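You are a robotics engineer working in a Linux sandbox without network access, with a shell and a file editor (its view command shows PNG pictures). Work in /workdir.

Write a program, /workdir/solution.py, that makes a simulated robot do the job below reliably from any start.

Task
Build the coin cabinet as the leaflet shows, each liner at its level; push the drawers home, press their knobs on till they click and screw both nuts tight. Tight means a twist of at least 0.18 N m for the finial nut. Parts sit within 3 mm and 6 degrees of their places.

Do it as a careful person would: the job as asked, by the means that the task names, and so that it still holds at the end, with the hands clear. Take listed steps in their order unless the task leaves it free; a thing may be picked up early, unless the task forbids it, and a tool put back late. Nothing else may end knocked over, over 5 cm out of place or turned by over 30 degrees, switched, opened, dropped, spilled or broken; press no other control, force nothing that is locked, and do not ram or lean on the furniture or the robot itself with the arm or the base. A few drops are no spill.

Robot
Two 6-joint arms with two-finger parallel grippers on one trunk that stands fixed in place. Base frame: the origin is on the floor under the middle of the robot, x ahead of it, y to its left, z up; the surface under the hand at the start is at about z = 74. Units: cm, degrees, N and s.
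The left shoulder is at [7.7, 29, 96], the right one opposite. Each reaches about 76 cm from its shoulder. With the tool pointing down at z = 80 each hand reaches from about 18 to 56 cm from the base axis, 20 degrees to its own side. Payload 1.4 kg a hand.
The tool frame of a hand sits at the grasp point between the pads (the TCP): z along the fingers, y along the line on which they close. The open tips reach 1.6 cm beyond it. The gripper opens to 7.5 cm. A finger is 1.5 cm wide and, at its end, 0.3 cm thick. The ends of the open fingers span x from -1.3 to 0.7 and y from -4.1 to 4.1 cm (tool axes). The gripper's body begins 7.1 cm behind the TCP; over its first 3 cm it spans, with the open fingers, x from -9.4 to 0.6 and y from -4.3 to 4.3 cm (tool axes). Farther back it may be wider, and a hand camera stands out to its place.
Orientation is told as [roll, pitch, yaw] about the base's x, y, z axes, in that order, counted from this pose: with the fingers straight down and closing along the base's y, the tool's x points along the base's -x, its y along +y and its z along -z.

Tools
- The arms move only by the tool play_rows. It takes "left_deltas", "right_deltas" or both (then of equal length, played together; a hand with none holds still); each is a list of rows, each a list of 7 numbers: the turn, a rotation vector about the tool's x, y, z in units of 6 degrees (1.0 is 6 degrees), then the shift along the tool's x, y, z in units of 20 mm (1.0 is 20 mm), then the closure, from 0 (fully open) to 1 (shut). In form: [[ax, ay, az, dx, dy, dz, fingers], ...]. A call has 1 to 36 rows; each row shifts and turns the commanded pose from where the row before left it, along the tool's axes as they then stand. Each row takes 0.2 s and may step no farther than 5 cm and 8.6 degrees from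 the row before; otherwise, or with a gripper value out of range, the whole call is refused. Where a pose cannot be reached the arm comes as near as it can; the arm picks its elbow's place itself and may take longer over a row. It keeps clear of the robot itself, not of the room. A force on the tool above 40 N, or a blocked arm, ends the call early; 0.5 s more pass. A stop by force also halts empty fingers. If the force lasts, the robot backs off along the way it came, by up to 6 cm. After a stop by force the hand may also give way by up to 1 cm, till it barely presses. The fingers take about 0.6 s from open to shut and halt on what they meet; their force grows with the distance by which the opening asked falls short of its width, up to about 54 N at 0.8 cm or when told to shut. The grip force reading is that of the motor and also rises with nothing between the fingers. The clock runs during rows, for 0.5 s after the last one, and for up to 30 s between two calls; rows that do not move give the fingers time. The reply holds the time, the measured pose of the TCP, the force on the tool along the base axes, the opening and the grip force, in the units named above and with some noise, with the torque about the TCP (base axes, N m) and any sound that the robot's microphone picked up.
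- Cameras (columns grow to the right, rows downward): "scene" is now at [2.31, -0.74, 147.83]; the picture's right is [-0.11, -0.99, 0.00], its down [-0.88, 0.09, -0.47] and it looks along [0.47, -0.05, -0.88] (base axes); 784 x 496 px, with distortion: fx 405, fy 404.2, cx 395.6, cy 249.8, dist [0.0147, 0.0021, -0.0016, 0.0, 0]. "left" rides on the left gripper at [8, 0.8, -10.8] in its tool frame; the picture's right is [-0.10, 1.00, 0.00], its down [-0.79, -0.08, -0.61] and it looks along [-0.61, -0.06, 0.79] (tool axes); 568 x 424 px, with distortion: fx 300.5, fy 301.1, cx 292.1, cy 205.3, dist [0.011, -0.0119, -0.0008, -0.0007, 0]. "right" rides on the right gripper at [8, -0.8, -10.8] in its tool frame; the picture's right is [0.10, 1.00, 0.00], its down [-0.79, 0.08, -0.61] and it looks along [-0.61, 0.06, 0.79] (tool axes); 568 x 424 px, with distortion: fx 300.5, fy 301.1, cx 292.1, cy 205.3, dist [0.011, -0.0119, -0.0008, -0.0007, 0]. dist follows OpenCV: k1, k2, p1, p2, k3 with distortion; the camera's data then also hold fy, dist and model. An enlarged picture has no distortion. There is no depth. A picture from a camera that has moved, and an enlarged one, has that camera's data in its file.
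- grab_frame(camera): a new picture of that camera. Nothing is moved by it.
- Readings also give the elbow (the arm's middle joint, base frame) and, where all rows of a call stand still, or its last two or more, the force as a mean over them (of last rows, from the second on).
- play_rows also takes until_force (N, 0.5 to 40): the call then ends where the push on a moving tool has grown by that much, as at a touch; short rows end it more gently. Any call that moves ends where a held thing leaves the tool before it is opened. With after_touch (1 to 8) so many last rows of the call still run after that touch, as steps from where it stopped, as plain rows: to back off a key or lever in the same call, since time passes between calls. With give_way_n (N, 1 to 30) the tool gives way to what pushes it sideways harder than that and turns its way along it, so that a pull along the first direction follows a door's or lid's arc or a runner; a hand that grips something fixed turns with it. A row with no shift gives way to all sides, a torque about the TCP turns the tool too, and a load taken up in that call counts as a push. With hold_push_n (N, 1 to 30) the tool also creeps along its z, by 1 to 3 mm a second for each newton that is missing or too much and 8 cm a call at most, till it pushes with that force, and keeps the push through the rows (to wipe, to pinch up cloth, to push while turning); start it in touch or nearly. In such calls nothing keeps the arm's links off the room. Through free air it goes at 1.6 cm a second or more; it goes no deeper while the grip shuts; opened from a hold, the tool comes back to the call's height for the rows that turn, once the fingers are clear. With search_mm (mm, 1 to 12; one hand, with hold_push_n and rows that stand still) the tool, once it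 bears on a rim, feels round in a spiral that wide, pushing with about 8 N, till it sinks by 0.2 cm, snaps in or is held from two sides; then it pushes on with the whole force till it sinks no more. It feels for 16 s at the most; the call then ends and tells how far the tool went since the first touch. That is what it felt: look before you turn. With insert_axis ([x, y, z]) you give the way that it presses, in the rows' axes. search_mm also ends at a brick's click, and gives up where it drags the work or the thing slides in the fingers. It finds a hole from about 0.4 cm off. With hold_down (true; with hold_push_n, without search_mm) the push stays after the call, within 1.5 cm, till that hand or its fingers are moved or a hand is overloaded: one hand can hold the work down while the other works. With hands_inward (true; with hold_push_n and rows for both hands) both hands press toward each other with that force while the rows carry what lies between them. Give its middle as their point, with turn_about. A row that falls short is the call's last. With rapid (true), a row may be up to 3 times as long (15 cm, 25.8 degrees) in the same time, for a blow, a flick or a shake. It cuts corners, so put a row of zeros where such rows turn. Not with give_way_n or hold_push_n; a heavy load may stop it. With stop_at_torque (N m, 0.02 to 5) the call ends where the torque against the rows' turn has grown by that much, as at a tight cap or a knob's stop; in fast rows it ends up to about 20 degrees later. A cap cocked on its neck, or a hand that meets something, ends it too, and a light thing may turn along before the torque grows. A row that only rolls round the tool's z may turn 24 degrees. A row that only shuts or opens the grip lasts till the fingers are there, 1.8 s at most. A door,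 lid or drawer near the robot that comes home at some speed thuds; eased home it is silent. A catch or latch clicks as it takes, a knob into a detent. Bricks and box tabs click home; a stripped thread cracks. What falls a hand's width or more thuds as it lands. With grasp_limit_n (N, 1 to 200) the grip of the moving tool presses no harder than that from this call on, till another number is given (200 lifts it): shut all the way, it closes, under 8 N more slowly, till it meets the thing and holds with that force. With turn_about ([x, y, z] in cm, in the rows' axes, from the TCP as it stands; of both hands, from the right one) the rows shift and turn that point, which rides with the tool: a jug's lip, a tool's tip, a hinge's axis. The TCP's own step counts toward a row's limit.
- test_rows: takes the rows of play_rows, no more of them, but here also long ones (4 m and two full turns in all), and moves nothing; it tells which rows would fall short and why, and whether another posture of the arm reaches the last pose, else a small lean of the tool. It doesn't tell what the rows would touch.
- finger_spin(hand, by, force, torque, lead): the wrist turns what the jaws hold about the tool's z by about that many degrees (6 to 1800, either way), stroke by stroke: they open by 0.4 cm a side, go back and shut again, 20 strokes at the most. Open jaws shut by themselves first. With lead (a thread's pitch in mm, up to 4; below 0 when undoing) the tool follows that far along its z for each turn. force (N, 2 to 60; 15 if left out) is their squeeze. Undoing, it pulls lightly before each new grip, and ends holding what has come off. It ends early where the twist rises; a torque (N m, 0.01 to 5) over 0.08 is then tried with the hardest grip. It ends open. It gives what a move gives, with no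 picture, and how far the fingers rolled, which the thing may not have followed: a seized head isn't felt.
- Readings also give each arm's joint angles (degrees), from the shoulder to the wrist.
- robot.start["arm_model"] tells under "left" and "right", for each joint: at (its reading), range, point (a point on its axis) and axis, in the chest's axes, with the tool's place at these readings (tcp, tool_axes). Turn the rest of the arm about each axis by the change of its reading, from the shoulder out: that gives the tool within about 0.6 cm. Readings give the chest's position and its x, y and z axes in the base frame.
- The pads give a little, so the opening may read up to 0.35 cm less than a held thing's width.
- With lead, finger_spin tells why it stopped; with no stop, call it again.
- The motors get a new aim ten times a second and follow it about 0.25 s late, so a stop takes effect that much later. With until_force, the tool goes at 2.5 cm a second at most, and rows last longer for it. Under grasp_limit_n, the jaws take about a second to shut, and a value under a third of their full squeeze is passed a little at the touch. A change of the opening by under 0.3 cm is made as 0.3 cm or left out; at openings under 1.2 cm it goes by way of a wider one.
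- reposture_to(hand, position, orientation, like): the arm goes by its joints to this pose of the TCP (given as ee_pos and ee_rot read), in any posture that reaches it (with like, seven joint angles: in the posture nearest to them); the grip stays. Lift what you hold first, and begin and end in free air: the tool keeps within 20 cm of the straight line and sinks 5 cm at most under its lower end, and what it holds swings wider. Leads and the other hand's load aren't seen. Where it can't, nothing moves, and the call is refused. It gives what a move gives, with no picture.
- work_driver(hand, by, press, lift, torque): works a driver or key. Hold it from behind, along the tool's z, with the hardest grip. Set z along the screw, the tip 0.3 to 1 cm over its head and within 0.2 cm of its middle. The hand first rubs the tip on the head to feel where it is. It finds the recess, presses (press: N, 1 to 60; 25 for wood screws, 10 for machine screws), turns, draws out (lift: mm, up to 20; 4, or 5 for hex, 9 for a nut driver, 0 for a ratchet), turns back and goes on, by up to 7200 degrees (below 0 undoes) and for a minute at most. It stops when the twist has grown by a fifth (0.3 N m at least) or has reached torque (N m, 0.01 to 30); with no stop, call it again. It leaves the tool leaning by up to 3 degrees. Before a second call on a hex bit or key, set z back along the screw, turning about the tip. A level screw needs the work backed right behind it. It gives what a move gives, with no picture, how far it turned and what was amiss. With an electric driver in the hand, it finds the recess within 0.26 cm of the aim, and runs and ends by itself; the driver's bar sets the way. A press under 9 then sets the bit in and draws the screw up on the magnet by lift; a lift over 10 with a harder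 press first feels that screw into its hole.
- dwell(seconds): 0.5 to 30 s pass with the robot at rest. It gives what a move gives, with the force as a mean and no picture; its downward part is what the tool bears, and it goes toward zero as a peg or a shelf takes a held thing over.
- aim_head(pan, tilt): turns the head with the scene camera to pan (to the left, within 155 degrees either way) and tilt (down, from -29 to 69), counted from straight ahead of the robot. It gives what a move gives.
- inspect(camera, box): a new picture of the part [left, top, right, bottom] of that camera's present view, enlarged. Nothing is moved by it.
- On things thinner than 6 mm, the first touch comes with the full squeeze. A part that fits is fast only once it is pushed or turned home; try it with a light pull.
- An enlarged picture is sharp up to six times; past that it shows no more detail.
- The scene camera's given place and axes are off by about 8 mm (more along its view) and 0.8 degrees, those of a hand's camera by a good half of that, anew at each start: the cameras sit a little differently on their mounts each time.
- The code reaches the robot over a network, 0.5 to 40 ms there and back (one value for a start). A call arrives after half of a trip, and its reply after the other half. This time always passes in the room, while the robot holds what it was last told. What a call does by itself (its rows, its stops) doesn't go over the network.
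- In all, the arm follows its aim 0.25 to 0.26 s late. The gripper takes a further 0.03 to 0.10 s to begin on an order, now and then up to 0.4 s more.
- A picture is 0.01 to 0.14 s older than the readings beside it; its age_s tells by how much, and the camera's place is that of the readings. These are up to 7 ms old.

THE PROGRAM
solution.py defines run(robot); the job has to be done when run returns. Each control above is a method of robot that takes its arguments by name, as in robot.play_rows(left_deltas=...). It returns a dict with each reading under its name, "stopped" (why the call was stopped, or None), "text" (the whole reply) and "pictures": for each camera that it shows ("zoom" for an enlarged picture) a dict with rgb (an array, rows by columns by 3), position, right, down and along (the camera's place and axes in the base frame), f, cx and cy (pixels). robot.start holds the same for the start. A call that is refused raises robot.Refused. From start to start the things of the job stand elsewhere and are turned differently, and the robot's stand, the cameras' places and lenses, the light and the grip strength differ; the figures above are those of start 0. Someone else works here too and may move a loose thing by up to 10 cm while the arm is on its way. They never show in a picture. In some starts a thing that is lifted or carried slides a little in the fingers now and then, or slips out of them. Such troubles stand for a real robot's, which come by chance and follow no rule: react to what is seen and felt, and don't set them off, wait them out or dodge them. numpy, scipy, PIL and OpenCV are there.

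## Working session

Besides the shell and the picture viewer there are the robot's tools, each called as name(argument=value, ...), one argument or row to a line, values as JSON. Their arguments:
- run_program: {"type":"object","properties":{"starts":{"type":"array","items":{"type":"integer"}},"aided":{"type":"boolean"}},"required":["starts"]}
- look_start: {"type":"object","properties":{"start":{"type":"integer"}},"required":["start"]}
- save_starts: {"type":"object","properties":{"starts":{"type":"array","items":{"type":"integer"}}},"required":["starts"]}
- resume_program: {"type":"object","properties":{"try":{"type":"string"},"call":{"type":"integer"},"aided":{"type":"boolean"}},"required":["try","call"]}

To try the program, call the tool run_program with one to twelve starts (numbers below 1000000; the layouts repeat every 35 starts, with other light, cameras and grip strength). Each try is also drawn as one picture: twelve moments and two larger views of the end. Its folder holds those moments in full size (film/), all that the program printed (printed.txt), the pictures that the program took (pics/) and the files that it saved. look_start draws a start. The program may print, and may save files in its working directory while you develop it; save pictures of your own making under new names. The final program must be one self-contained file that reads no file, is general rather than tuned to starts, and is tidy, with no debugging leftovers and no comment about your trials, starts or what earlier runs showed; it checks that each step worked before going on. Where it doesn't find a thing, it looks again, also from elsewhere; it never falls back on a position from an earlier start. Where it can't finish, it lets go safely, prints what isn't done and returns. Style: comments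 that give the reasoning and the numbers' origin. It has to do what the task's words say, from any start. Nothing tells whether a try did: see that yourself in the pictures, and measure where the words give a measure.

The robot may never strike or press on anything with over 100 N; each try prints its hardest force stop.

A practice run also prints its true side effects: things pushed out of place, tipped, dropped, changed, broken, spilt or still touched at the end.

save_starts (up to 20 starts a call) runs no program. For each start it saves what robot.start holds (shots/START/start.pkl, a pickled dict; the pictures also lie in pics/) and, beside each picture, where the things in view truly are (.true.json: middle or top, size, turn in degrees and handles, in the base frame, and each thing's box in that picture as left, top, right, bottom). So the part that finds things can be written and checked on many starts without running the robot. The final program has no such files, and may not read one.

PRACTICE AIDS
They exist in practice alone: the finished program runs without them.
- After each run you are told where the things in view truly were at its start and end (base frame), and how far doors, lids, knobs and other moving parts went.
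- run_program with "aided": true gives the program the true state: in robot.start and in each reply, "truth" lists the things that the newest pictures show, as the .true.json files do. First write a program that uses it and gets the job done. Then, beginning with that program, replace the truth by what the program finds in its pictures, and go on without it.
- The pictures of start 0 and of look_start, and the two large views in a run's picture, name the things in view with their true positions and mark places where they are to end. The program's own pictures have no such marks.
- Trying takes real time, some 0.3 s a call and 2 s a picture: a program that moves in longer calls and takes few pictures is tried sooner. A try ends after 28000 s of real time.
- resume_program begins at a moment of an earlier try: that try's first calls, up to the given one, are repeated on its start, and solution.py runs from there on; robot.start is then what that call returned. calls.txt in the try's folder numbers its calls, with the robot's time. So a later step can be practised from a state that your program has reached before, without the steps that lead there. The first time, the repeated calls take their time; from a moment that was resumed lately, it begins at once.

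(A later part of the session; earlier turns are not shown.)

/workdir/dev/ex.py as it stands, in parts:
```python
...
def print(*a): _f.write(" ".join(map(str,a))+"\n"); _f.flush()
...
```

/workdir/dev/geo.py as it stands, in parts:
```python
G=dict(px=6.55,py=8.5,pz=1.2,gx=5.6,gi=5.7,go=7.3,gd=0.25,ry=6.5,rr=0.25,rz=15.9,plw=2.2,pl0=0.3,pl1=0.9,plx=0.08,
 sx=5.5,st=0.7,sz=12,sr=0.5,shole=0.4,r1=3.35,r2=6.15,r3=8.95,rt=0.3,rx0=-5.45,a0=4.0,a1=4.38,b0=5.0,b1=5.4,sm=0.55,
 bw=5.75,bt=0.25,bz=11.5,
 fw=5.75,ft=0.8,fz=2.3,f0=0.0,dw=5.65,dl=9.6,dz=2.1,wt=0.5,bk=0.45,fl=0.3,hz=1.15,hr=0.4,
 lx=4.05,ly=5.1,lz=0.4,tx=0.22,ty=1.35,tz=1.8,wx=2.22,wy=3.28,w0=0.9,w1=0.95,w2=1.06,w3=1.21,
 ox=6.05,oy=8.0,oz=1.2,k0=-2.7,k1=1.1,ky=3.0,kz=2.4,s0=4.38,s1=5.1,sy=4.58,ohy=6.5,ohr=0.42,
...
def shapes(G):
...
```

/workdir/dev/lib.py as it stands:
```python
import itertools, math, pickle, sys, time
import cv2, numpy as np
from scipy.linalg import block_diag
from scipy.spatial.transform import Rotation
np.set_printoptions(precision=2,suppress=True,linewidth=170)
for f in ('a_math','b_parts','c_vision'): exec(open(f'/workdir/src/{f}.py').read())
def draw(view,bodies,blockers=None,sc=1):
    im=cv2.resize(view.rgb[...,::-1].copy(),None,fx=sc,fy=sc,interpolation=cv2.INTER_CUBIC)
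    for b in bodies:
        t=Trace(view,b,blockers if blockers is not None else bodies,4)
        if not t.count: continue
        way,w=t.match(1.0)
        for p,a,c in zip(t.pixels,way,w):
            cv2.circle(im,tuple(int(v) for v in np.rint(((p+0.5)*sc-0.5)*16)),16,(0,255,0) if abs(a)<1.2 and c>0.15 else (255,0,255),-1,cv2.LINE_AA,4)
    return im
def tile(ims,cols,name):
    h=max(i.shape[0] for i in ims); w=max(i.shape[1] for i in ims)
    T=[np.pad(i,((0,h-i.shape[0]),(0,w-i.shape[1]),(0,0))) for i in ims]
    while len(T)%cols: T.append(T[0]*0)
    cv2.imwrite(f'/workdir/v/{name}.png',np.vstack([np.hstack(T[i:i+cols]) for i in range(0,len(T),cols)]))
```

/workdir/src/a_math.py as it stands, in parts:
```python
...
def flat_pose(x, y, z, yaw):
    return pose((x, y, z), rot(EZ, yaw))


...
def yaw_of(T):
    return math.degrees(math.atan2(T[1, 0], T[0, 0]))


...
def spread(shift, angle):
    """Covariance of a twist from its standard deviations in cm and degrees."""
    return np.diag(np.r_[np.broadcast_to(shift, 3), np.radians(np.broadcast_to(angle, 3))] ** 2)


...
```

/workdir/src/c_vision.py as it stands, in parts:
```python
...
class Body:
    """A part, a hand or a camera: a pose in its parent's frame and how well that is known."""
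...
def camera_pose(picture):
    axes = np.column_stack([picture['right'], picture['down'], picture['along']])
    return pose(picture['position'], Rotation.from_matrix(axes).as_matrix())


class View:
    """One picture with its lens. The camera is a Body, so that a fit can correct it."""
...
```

```bash
cd /workdir; cat > dev/g2.py <<'E'
exec(open('/workdir/dev/lib.py').read()); exec(open('/workdir/dev/geo.py').read())
G.update(tlx=17,tly=15.5,trx=17,tr_y=15.6)
st_,L=pickle.load(open('/workdir/runs/006_start0/log.pkl','rb'))
S=shapes(G); fl_=lambda s=0.1,a=0.6: spread((s,s,0.002),(0.01,0.01,a))
B=[Body('plinth',S['plinth'],flat_pose(51.15,-2.7,74,-2),fl_()),
 Body('left side',S['left side'],flat_pose(53.15,35.8,74.8,-91),fl_()),Body('right side',S['right side'],flat_pose(52.85,17.8,74.8,89),fl_()),
 Body('back',S['back'],flat_pose(58.2,26.8,74.8,-1),fl_()),
 *[Body('drawer',S['drawer'],flat_pose(x-4.8,y+0.08,74.8,-1),fl_()) for x,y in ((31.9,34.6),(31.7,19.6),(44.3,34.5),(44.1,19.5))],
 Body('green',S['green'],flat_pose(42.1,-19.7,74.8,0),fl_(.04,.2)),Body('blue',S['blue'],flat_pose(42.1,-32.7,74.8,0),fl_(.04,.2)),Body('orange',S['orange'],flat_pose(31.3,-32.7,74.8,0),fl_(.04,.2)),Body('red',S['red'],flat_pose(28.6,-13.6,74.8,-26),fl_()),
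 Body('top',S['top'],flat_pose(54.3,-22.3,75.6,0),fl_(.04,.2)),Body('board',S['board'],flat_pose(58.7,-39,74.8,0),fl_()),
 Body('trayL',S['trayL'],flat_pose(42.8,26.9,74,-1),fl_(.5)),Body('trayR',S['trayR'],flat_pose(43.2,-30,74,0),fl_(.5))]
cam=Body('scene',T=camera_pose(L[0]['pic']),cov=spread(0.8,0.8))
views=[View(L[i]['pic'],cam) for i in range(13)]
t=time.time()
print(fit(views[:1],B,[cam],B)); print(gap(cam.T,camera_pose(L[0]['pic'])),time.time()-t)
cam.cov=spread(0.3,0.2)
r=fit(views[1:],B,[cam],B); print(gap(cam.T,camera_pose(L[0]['pic'])),time.time()-t)
for b in B: print(b.name,fit(views[1:],[b],[b],B)[b],b.T[:3,3],round(yaw_of(b.T),2))
tile([draw(views[i],B) for i in (1,4,6,2,8,11)],2,'a')
H=[]
for h in ('left','right'):
    E=[e for e in L if e['cam']==h]
    m=np.percentile([e['pic']['rgb'].max(2) for e in E],80,axis=0)<85
    m=cv2.dilate(cv2.morphologyEx(m.astype(np.uint8),cv2.MORPH_CLOSE,np.ones((15,15))),np.ones((9,9)))
    for e in E:
        c=Body(h,T=camera_pose(e['pic']),cov=spread(0.7,2.0)); v=View(e['pic'],c); v.usable[m>0]=0; v.e=e
        r=fit([v],B,[c],B); c.cov=spread(0.3,0.7); r=fit([v],B,[c],B)
        good=sum(n for _,n in r.values()); tot=sum(n/max(s,1e-3) for s,n in r.values())
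        d=gap(c.T,camera_pose(e['pic'])); print(h,e['read'][h+'_joint angles'],d[:3],np.degrees(d[3:]),good,round(good/max(tot,1),2))
        H.append(v)
pickle.dump((B,views,H),open('v/state.pkl','wb'))
E
python3 dev/g2.py
```

```text
{<__main__.Body object at 0x7f0644eeba10>: (np.float64(0.8291666666666667), 199), <__main__.Body object at 0x7f0644785450>: (np.float64(0.8844884488448845), 268), <__main__.Body object at 0x7f0644785590>: (np.float64(0.8698630136986302), 254), <__main__.Body object at 0x7f0644440c30>: (np.float64(0.7536231884057971), 52), <__main__.Body object at 0x7f0644440d60>: (np.float64(0.7023255813953488), 151), <__main__.Body object at 0x7f0644ef3d10>: (np.float64(0.7924528301886793), 168), <__main__.Body object at 0x7f0644438490>: (np.float64(0.6373056994818653), 123), <__main__.Body object at 0x7f06444385a0>: (np.float64(0.6596858638743456), 126), <__main__.Body object at 0x7f0644756a50>: (np.float64(0.7581699346405228), 116), <__main__.Body object at 0x7f0644756b50>: (np.float64(0.6380368098159509), 104), <__main__.Body object at 0x7f0644eff020>: (np.float64(0.6596858638743456), 126), <__main__.Body object at 0x7f0644eff110>: (np.float64(0.75625), 121), <__main__.Body object at 0x7f0644782430>: (np.float64(0.945273631840796), 190), <__main__.Body object at 0x7f0644781e10>: (np.float64(0.7692307692307693), 60), <__main__.Body object at 0x7f06417393d0>: (np.float64(0.8606965174129353), 346), <__main__.Body object at 0x7f06447a10d0>: (np.float64(0.6167146974063401), 214)}
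[ 0.32  0.54  1.01  0.   -0.   -0.01] 0.4120206832885742
[-0.07  0.4   0.63  0.01 -0.01 -0.01] 2.5798282623291016
plinth (np.float64(0.5703703703703704), 847) [51.26 -2.74 74.  ] -1.53
left side (np.float64(0.7037728800896526), 1884) [53.16 35.78 74.8 ] -90.91
right side (np.float64(0.7922723794950268), 2071) [52.89 17.99 74.8 ] 89.11
back (np.float64(0.7867867867867868), 524) [58.16 26.75 74.8 ] -1.0
drawer (np.float64(0.5228070175438596), 149) [27.09 34.81 74.8 ] -0.92
drawer (np.float64(0.7030223390275953), 535) [26.87 19.53 74.8 ] -0.83
drawer (np.float64(0.4642857142857143), 338) [39.51 34.62 74.8 ] -1.12
drawer (np.float64(0.626890756302521), 746) [39.28 19.35 74.8 ] -0.83
green (np.float64(0.7100515463917526), 551) [ 42.15 -19.69  74.8 ] -0.03
blue (np.float64(0.7051705170517052), 641) [ 42.13 -32.72  74.8 ] -0.05
orange (np.float64(0.625), 540) [ 31.3  -32.74  74.8 ] -0.19
red (np.float64(0.721868365180467), 340) [ 28.6 -13.6  74.8] -26.47
top (np.float64(0.7853223593964335), 1145) [ 54.21 -22.27  75.6 ] -0.01
board (np.float64(0.6611570247933884), 240) [ 58.64 -39.02  74.8 ] 0.32
trayL (np.float64(0.7069271758436945), 796) [42.84 27.05 74.  ] -0.84
trayR (np.float64(0.5780958307405103), 929) [ 43.18 -29.73  74.01] -0.01
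left [17.9, 24.0, 0.0, 103.0, 52.9, 90.5, 18.2] [-0.32  0.18  0.31] [-0.31 -0.92 -2.13] 1618 0.62
left [19.1, 26.4, 0.0, 112.3, 41.1, 90.5, 19.0] [-0.18 -0.02  0.37] [ 0.35 -0.42 -1.76] 1382 0.67
left [-8.2, 22.2, 0.0, 116.3, 41.6, 90.0, 2.1] [-0.28  0.2   0.51] [-0.14 -0.45 -1.97] 1576 0.7
left [4.6, 26.5, 0.0, 90.1, 63.1, 89.9, 4.7] [-0.15  0.12  0.35] [-0.17 -0.74 -2.3 ] 1758 0.64
left [5.3, 12.5, 0.0, 119.1, 28.6, 91.4, 5.0] [-0.36  0.19  0.43] [ 0.57 -0.48 -2.  ] 2026 0.7
left [4.4, 37.9, 0.0, 60.9, 81.3, 90.4, 4.5] [-0.24 -0.36  0.26] [ 0.49 -0.87 -2.1 ] 1824 0.71
left [8.3, 50.5, 0.0, 41.0, 88.4, 90.2, 8.2] [-0.36  0.19  0.14] [-0.23 -1.21 -2.36] 1817 0.7
left [7.6, 51.2, 0.0, 40.6, 87.5, 90.1, 1.3] [-0.36 -0.47  0.22] [ 0.57 -1.08 -1.83] 1751 0.67
left [8.3, 52.6, 0.0, 38.8, 87.6, 90.0, -11.4] [-0.29  0.16  0.25] [-0.07 -1.02 -2.02] 1966 0.69
left [7.2, 52.5, 0.0, 38.7, 87.8, 89.9, 0.0] [-0.45 -0.    0.13] [-0.08 -1.23 -2.32] 1742 0.66
left [1.7, 20.9, 0.0, 93.4, 65.9, 89.9, 61.6] [-0.58 -0.2   0.22] [ 0.11 -1.24 -2.35] 2297 0.78
left [1.3, -2.3, 0.0, 125.2, 57.2, 89.9, 81.1] [-0.73 -0.13  0.4 ] [ 0.07 -1.49 -2.41] 1692 0.71
left [18.4, 3.9, 0.0, 118.8, 57.2, 89.9, -41.4] [-0.63 -0.11  0.13] [ 0.15 -2.05 -2.  ] 1471 0.66
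left [20.6, 11.8, 0.0, 112.2, 63.0, 108.6, 21.7] [-0.01 -0.1   0.42] [-0.53  0.26 -1.89] 2081 0.75
left [-1.5, 6.2, 0.0, 118.6, 55.6, 70.2, -1.5] [-0.44  0.34 -0.03] [-0.06 -2.21 -2.1 ] 2570 0.71
left [8.5, 19.8, 0.0, 104.1, 70.5, 87.4, 8.0] [-0.13  0.36  0.13] [-1.28 -1.26 -2.1 ] 1669 0.7
left [-12.2, -5.0, 0.0, 127.3, 57.6, 90.1, -11.8] [-0.06  0.42  0.75] [-0.4  -0.06 -2.34] 1577 0.71
left [23.1, 0.6, 0.0, 127.4, 51.9, 89.8, 23.1] [-0.43  0.11  0.12] [-0.48 -1.22 -2.27] 1857 0.72
left [30.9, 26.3, 0.0, 78.3, 75.1, 89.8, 30.8] [-0.35 -0.06  0.24] [-0.41 -0.97 -2.03] 2341 0.71
left [40.5, 57.2, 0.0, 27.3, 87.4, 96.3, 40.2] [-0.39  0.12 -0.03] [-0.2  -0.85 -2.42] 1770 0.7
left [40.6, 57.3, 0.0, 27.1, 87.4, 96.3, 40.2] [-0.4   0.1  -0.05] [-0.15 -0.87 -2.39] 1799 0.71
left [40.4, 58.1, 0.0, 25.8, 88.1, 96.2, 38.6] [-0.4   0.05 -0.07] [-0.18 -0.8  -2.51] 1745 0.7
left [40.5, 57.0, 0.0, 27.9, 87.8, 96.0, 38.6] [-0.4   0.07 -0.09] [-0.04 -0.93 -2.38] 1764 0.7
left [43.5, 45.1, 0.0, 72.9, 54.8, 96.4, 43.0] [-0.52  0.09 -0.16] [ 0.08 -1.03 -2.18] 1286 0.65
left [49.6, 32.6, 0.0, 106.8, 20.2, 111.9, 45.5] [-0.76 -0.06  0.42] [ 0.57 -0.11 -2.11] 1051 0.56
left [46.9, 38.0, 0.0, 67.5, 74.1, 89.7, 17.3] [-0.29  0.04  0.01] [-0.55 -0.92 -2.18] 1564 0.71
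left [53.2, 59.0, 0.0, 33.0, 87.4, 89.6, 22.9] [-0.47  0.22 -0.72] [-1.23 -1.46 -2.32] 1471 0.73
right [-5.3, 16.9, 0.0, 112.6, 50.3, 90.1, -5.6] [ 0.49  0.69 -1.03] [-1.    0.12 -2.08] 1428 0.77
right [-5.4, 24.5, 0.0, 118.0, 37.3, 90.0, -5.6] [ 0.53  0.74 -1.03] [-1.07  0.02 -2.09] 1074 0.74
right [13.1, 43.0, 0.0, 82.6, 54.1, 89.7, 13.0] [ 0.49  0.64 -1.31] [-1.14 -0.62 -2.21] 1112 0.72
right [-2.5, 41.1, 0.0, 86.6, 52.5, 90.0, -2.1] [ 0.54  0.74 -1.11] [-1.34  0.32 -2.38] 1228 0.81
right [-21.0, 31.6, 0.0, 105.0, 43.6, 90.3, -20.5] [ 0.55  0.62 -1.35] [-0.29  0.14 -2.15] 879 0.77
right [-15.6, 45.1, 0.0, 73.9, 60.7, 90.2, -15.7] [ 0.51  0.59 -1.2 ] [-0.51 -0.08 -2.03] 898 0.84
right [-10.8, 73.6, 0.0, 21.7, 84.1, 90.1, -10.9] [ 0.71  0.85 -0.97] [-1.04  0.72 -2.2 ] 548 0.81
right [-6.4, 42.1, 0.0, 81.5, 36.8, 88.1, -6.1] [ 0.72  0.69 -0.78] [ 0.15  0.85 -2.31] 649 0.84
right [4.4, 70.2, 0.0, 19.3, 84.3, 90.1, 4.1] [ 0.67  0.82 -0.95] [-0.93  0.6  -2.14] 676 0.72
right [9.5, 56.6, 0.0, 49.1, 75.1, 90.3, 9.6] [ 0.55  0.84 -1.32] [-1.64  0.17 -2.17] 1025 0.73
right [14.2, 60.8, 0.0, 31.8, 87.7, 90.2, -45.3] [-0.19  0.66 -1.  ] [-1.31 -0.08 -2.4 ] 1062 0.62
right [18.2, 32.1, 0.0, 77.9, 70.8, 90.1, -71.3] [-0.14 -0.07 -0.87] [-0.43  0.61 -2.27] 1407 0.63
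right [-4.6, 33.1, 0.0, 80.3, 67.2, 90.4, 55.4] [ 0.91  0.04 -1.17] [-0.97  0.56 -2.24] 1253 0.82
right [-7.7, 7.7, 0.0, 115.7, 57.2, 90.4, 82.1] [ 1.12 -0.6  -0.97] [-0.35  1.43 -2.25] 1150 0.8
right [-8.8, 18.4, 0.0, 104.1, 60.7, 70.7, -8.7] [ 0.49  0.76 -0.89] [-1.09  0.85 -2.12] 1672 0.77
right [10.4, 19.0, 0.0, 103.3, 61.9, 109.6, 10.9] [ 0.49  0.33 -1.26] [-0.92 -1.2  -2.06] 1308 0.78
right [0.7, 29.5, 0.0, 90.0, 75.4, 90.4, 1.5] [ 0.19  1.28 -0.96] [-3.11 -0.53 -1.86] 1439 0.68
right [21.6, 7.7, 0.0, 120.1, 53.0, 89.7, 21.8] [ 0.37  0.48 -1.23] [-1.19 -0.51 -2.09] 1731 0.77
right [32.1, 6.2, 0.0, 121.7, 52.9, 89.9, -37.1] [-0.35  0.61 -0.83] [-1.66 -0.74 -2.4 ] 1167 0.73
right [39.8, 37.0, 0.0, 69.6, 73.8, 89.9, 9.9] [ 0.2   0.76 -1.17] [-1.56 -0.65 -2.19] 1667 0.64
right [37.2, 46.8, 0.0, 46.9, 78.7, 95.8, 36.6] [ 0.57  0.66 -1.15] [-0.88 -0.45 -2.04] 1773 0.7
right [35.8, 56.1, 0.0, 29.7, 87.4, 94.1, 22.8] [ 0.42  0.84 -1.26] [-1.08 -0.53 -2.16] 1758 0.71
right [37.2, 47.8, 0.0, 44.7, 88.0, 90.1, 36.7] [ 0.52  0.63 -1.46] [-1.55 -0.79 -2.29] 1927 0.7
right [39.7, 39.8, 0.0, 82.7, 50.4, 95.9, 38.7] [ 0.66  0.45 -1.34] [-1.09 -0.59 -2.42] 1178 0.62
right [49.4, 33.1, 0.0, 106.6, 20.1, 111.6, 45.0] [ 0.08  0.14 -0.78] [-0.42 -0.68 -1.98] 932 0.54
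right [50.0, 66.5, 0.0, 23.3, 86.1, 93.3, 33.1] [ 0.47  0.7  -1.35] [-1.35 -0.86 -2.44] 1438 0.58
```

View /workdir/v/a.png

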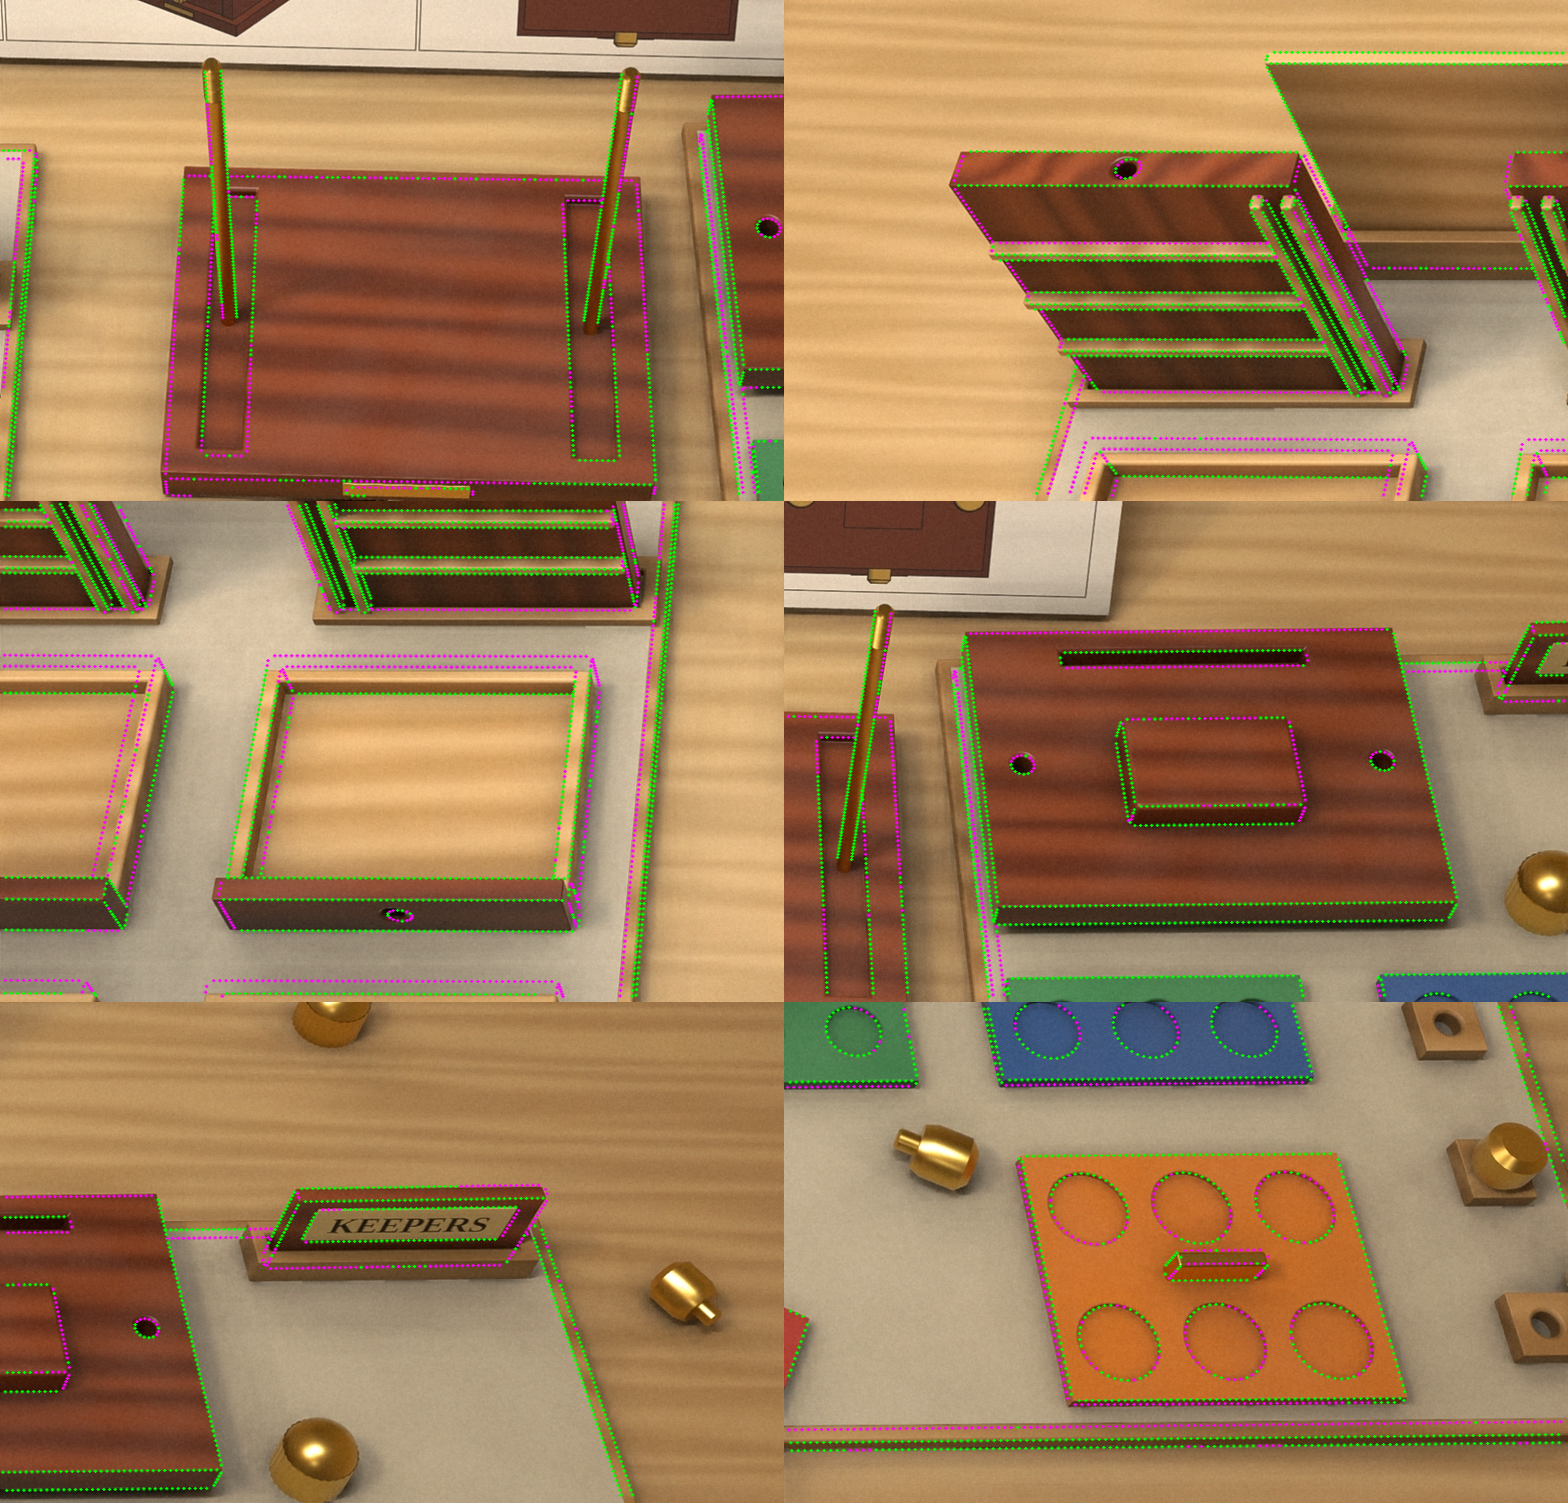

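```bash
cd /workdir && ls -la . src dev v runs | head -100 && cat src/a_math.py src/b_parts.py
```

```text
.:
total 48
drwxr-xr-x  9 agent agent 4096 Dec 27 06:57 .
drwxr-xr-x 22 root  root  4096 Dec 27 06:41 ..
drwxr-xr-x  2 agent agent 4096 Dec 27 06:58 dev
-rw-r--r--  1 agent agent  624 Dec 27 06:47 mm.py
-rw-r--r--  1 agent agent  435 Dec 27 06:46 mont.py
drwxr-xr-x  2 agent agent 4096 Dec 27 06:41 pics
drwxr-xr-x 18 agent agent 4096 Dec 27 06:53 runs
drwxr-xr-x 37 agent agent 4096 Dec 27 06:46 shots
-rw-r--r--  1 agent agent 2931 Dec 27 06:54 solution.py
drwxr-xr-x  2 agent agent 4096 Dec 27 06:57 src
drwxr-xr-x  3 agent agent 4096 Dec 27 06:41 start0
drwxr-xr-x  2 agent agent 4096 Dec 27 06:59 v

dev:
total 28
drwxr-xr-x 2 agent agent 4096 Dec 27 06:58 .
drwxr-xr-x 9 agent agent 4096 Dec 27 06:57 ..
-rw-r--r-- 1 agent agent 2518 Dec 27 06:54 ex.py
-rw-r--r-- 1 agent agent  502 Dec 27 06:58 g1.py
-rw-r--r-- 1 agent agent 2353 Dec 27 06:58 g2.py
-rw-r--r-- 1 agent agent 2242 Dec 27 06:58 geo.py
-rw-r--r-- 1 agent agent 1098 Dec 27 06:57 lib.py

runs:
total 72
drwxr-xr-x 18 agent agent 4096 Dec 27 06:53 .
drwxr-xr-x  9 agent agent 4096 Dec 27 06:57 ..
drwxr-xr-x  3 agent agent 4096 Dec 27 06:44 002_start1
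drwxr-xr-x  4 agent agent 4096 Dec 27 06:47 004_start0
drwxr-xr-x  4 agent agent 4096 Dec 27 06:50 005_start0
drwxr-xr-x  4 agent agent 4096 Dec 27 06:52 006_start0
drwxr-xr-x  4 agent agent 4096 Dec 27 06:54 007_start0
drwxr-xr-x  4 agent agent 4096 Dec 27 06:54 007_start1
drwxr-xr-x  4 agent agent 4096 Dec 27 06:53 007_start10
drwxr-xr-x  4 agent agent 4096 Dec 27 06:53 007_start11
drwxr-xr-x  4 agent agent 4096 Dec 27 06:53 007_start2
drwxr-xr-x  4 agent agent 4096 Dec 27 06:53 007_start3
drwxr-xr-x  4 agent agent 4096 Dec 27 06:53 007_start4
drwxr-xr-x  4 agent agent 4096 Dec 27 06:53 007_start5
drwxr-xr-x  4 agent agent 4096 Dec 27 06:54 007_start6
drwxr-xr-x  4 agent agent 4096 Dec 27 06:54 007_start7
drwxr-xr-x  4 agent agent 4096 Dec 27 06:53 007_start8
drwxr-xr-x  4 agent agent 4096 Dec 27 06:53 007_start9

src:
total 28
drwxr-xr-x 2 agent agent  4096 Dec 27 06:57 .
drwxr-xr-x 9 agent agent  4096 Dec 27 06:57 ..
-rw-r--r-- 1 agent agent  2177 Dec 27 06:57 a_math.py
-rw-r--r-- 1 agent agent  2762 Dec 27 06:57 b_parts.py
-rw-r--r-- 1 agent agent 12057 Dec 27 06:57 c_vision.py

v:
total 303908
drwxr-xr-x 2 agent agent      4096 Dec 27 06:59 .
drwxr-xr-x 9 agent agent      4096 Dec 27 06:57 ..
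-rw-r--r-- 1 agent agent   3687054 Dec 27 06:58 a.png
-rw-r--r-- 1 agent agent   3336993 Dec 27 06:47 b.png
-rw-r--r-- 1 agent agent   2945017 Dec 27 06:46 m0.png
-rw-r--r-- 1 agent agent   2709917 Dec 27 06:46 m12.png
-rw-r--r-- 1 agent agent   2899618 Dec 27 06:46 m18.png
-rw-r--r-- 1 agent agent   2906890 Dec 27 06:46 m24.png
-rw-r--r-- 1 agent agent   2924911 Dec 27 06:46 m30.png
-rw-r--r-- 1 agent agent   2805464 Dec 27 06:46 m6.png
-rw-r--r-- 1 agent agent 286962222 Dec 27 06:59 state.pkl
# ---------------------------------------------------------------------------
# Poses are 4 x 4 matrices in cm; angles that people read are in degrees.
# ---------------------------------------------------------------------------
EX, EY, EZ = np.eye(3)


def unit(v):
    v = np.asarray(v, float)
    return v / np.linalg.norm(v, axis=-1, keepdims=True)


def turn(vector):
    """Rotation matrix of a rotation vector in radians."""
    return cv2.Rodrigues(np.asarray(vector, float))[0]


def rot(axis, degrees):
    return turn(np.asarray(axis, float) * math.radians(degrees))


def rotvec(R):
    return Rotation.from_matrix(R[:3, :3]).as_rotvec()


def pose(p=(0, 0, 0), R=None):
    T = np.eye(4)
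    T[:3, 3] = p
    if R is not None:
        T[:3, :3] = R
    return T


def flat_pose(x, y, z, yaw):
    return pose((x, y, z), rot(EZ, yaw))


def inv(T):
    return pose(-T[:3, :3].T @ T[:3, 3], T[:3, :3].T)


def at(T, points):
    return np.asarray(points, float) @ T[:3, :3].T + T[:3, 3]


def shifted(T, v):
    return pose(T[:3, 3] + v, T[:3, :3])


def nudged(T, twist):
    """T shifted by twist[:3] and turned about its own origin by twist[3:], in its parent's axes."""
    return pose(T[:3, 3] + twist[:3], turn(twist[3:]) @ T[:3, :3])


def gap(A, B):
    """The twist for which nudged(B, twist) is A."""
    return np.r_[A[:3, 3] - B[:3, 3], rotvec(A[:3, :3] @ B[:3, :3].T)]


def apart(A, B):
    """Distance (cm) and angle (degrees) between two poses."""
    d = gap(A, B)
    return np.linalg.norm(d[:3]), math.degrees(np.linalg.norm(d[3:]))


def yaw_of(T):
    return math.degrees(math.atan2(T[1, 0], T[0, 0]))


def wrap(angle, period=360.0):
    return (angle + period / 2) % period - period / 2


def spread(shift, angle):
    """Covariance of a twist from its standard deviations in cm and degrees."""
    return np.diag(np.r_[np.broadcast_to(shift, 3), np.radians(np.broadcast_to(angle, 3))] ** 2)


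def box_distance(points, lo, hi):
    """Signed distance of points (n, 3) from boxes (m, 3), as (n, m)."""
    d = np.maximum(lo - points[:, None], points[:, None] - hi)
    return np.linalg.norm(np.maximum(d, 0), axis=2) + np.minimum(d.max(2), 0)
# ---------------------------------------------------------------------------
# Shapes
# ---------------------------------------------------------------------------
SAMPLE_STEP = 0.2   # cm between the samples along an edge
EDGE_NOISE = 0.4    # pixels
PIXEL_CENTRE = -0.5


class Shape:
    """Boxes that hide and collide, and edges that a camera can see."""

    def __init__(self):
        self.lo, self.hi = np.zeros((0, 3)), np.zeros((0, 3))
        self.points, self.along = np.zeros((0, 3)), np.zeros((0, 3))
        self.rods = []

    def solid(self, xs, ys, zs):
        span = np.sort([xs, ys, zs], axis=1)
        self.lo, self.hi = np.vstack([self.lo, span[:, 0]]), np.vstack([self.hi, span[:, 1]])
        self.bounds = self.lo.min(0), self.hi.max(0)

    def edge(self, a, b):
        a, b = np.array(a, float), np.array(b, float)
        length = np.linalg.norm(b - a)
        n = int(round(length, 1) / SAMPLE_STEP + 0.5) - 1
        if n > 0:
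            self.points = np.vstack([self.points, np.linspace(a, b, n + 2)[1:-1]])
            self.along = np.vstack([self.along, np.tile((b - a) / length, (n, 1))])

    def frame(self, xs, ys, zs):
        """The edges of a box or, where one span is a single number, of a rectangle."""
        spans = [np.atleast_1d(s) for s in (xs, ys, zs)]
        for k in range(3):
            if len(spans[k]) == 2:
                for corner in itertools.product(*[s[:1] if i == k else s for i, s in enumerate(spans)]):
                    self.edge(corner, [spans[k][1] if i == k else c for i, c in enumerate(corner)])

    def block(self, xs, ys, zs):
        self.solid(xs, ys, zs)
        self.frame(xs, ys, zs)

    def ring(self, centre, radius, axis=2):
        u, v = np.eye(3)[(axis + 1) % 3], np.eye(3)[(axis + 2) % 3]
        a = np.linspace(0, 2 * np.pi, max(16, int(2 * np.pi * radius / SAMPLE_STEP)), endpoint=False)[:, None]
        self.points = np.vstack([self.points, centre + radius * (np.cos(a) * u + np.sin(a) * v)])
        self.along = np.vstack([self.along, np.cos(a) * v - np.sin(a) * u])

    def rod(self, a, b, radius):
        """A round bar; its two contours depend on where it is seen from."""
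        a, b = np.array(a, float), np.array(b, float)
        n = max(3, int(round(np.linalg.norm(b - a), 1) / SAMPLE_STEP))
        self.rods.append((np.linspace(a, b, n), unit(b - a), radius))

    def outline(self, eye):
        points, along = [self.points], [self.along]
        for line, axis, radius in self.rods:
            side = unit(np.cross(axis, eye - line[0]))
            points += [line + radius * side, line - radius * side]
            along += [np.tile(axis, (2 * len(line), 1))]
        return np.vstack(points), np.vstack(along)


def both(x):
    return -x, x
```

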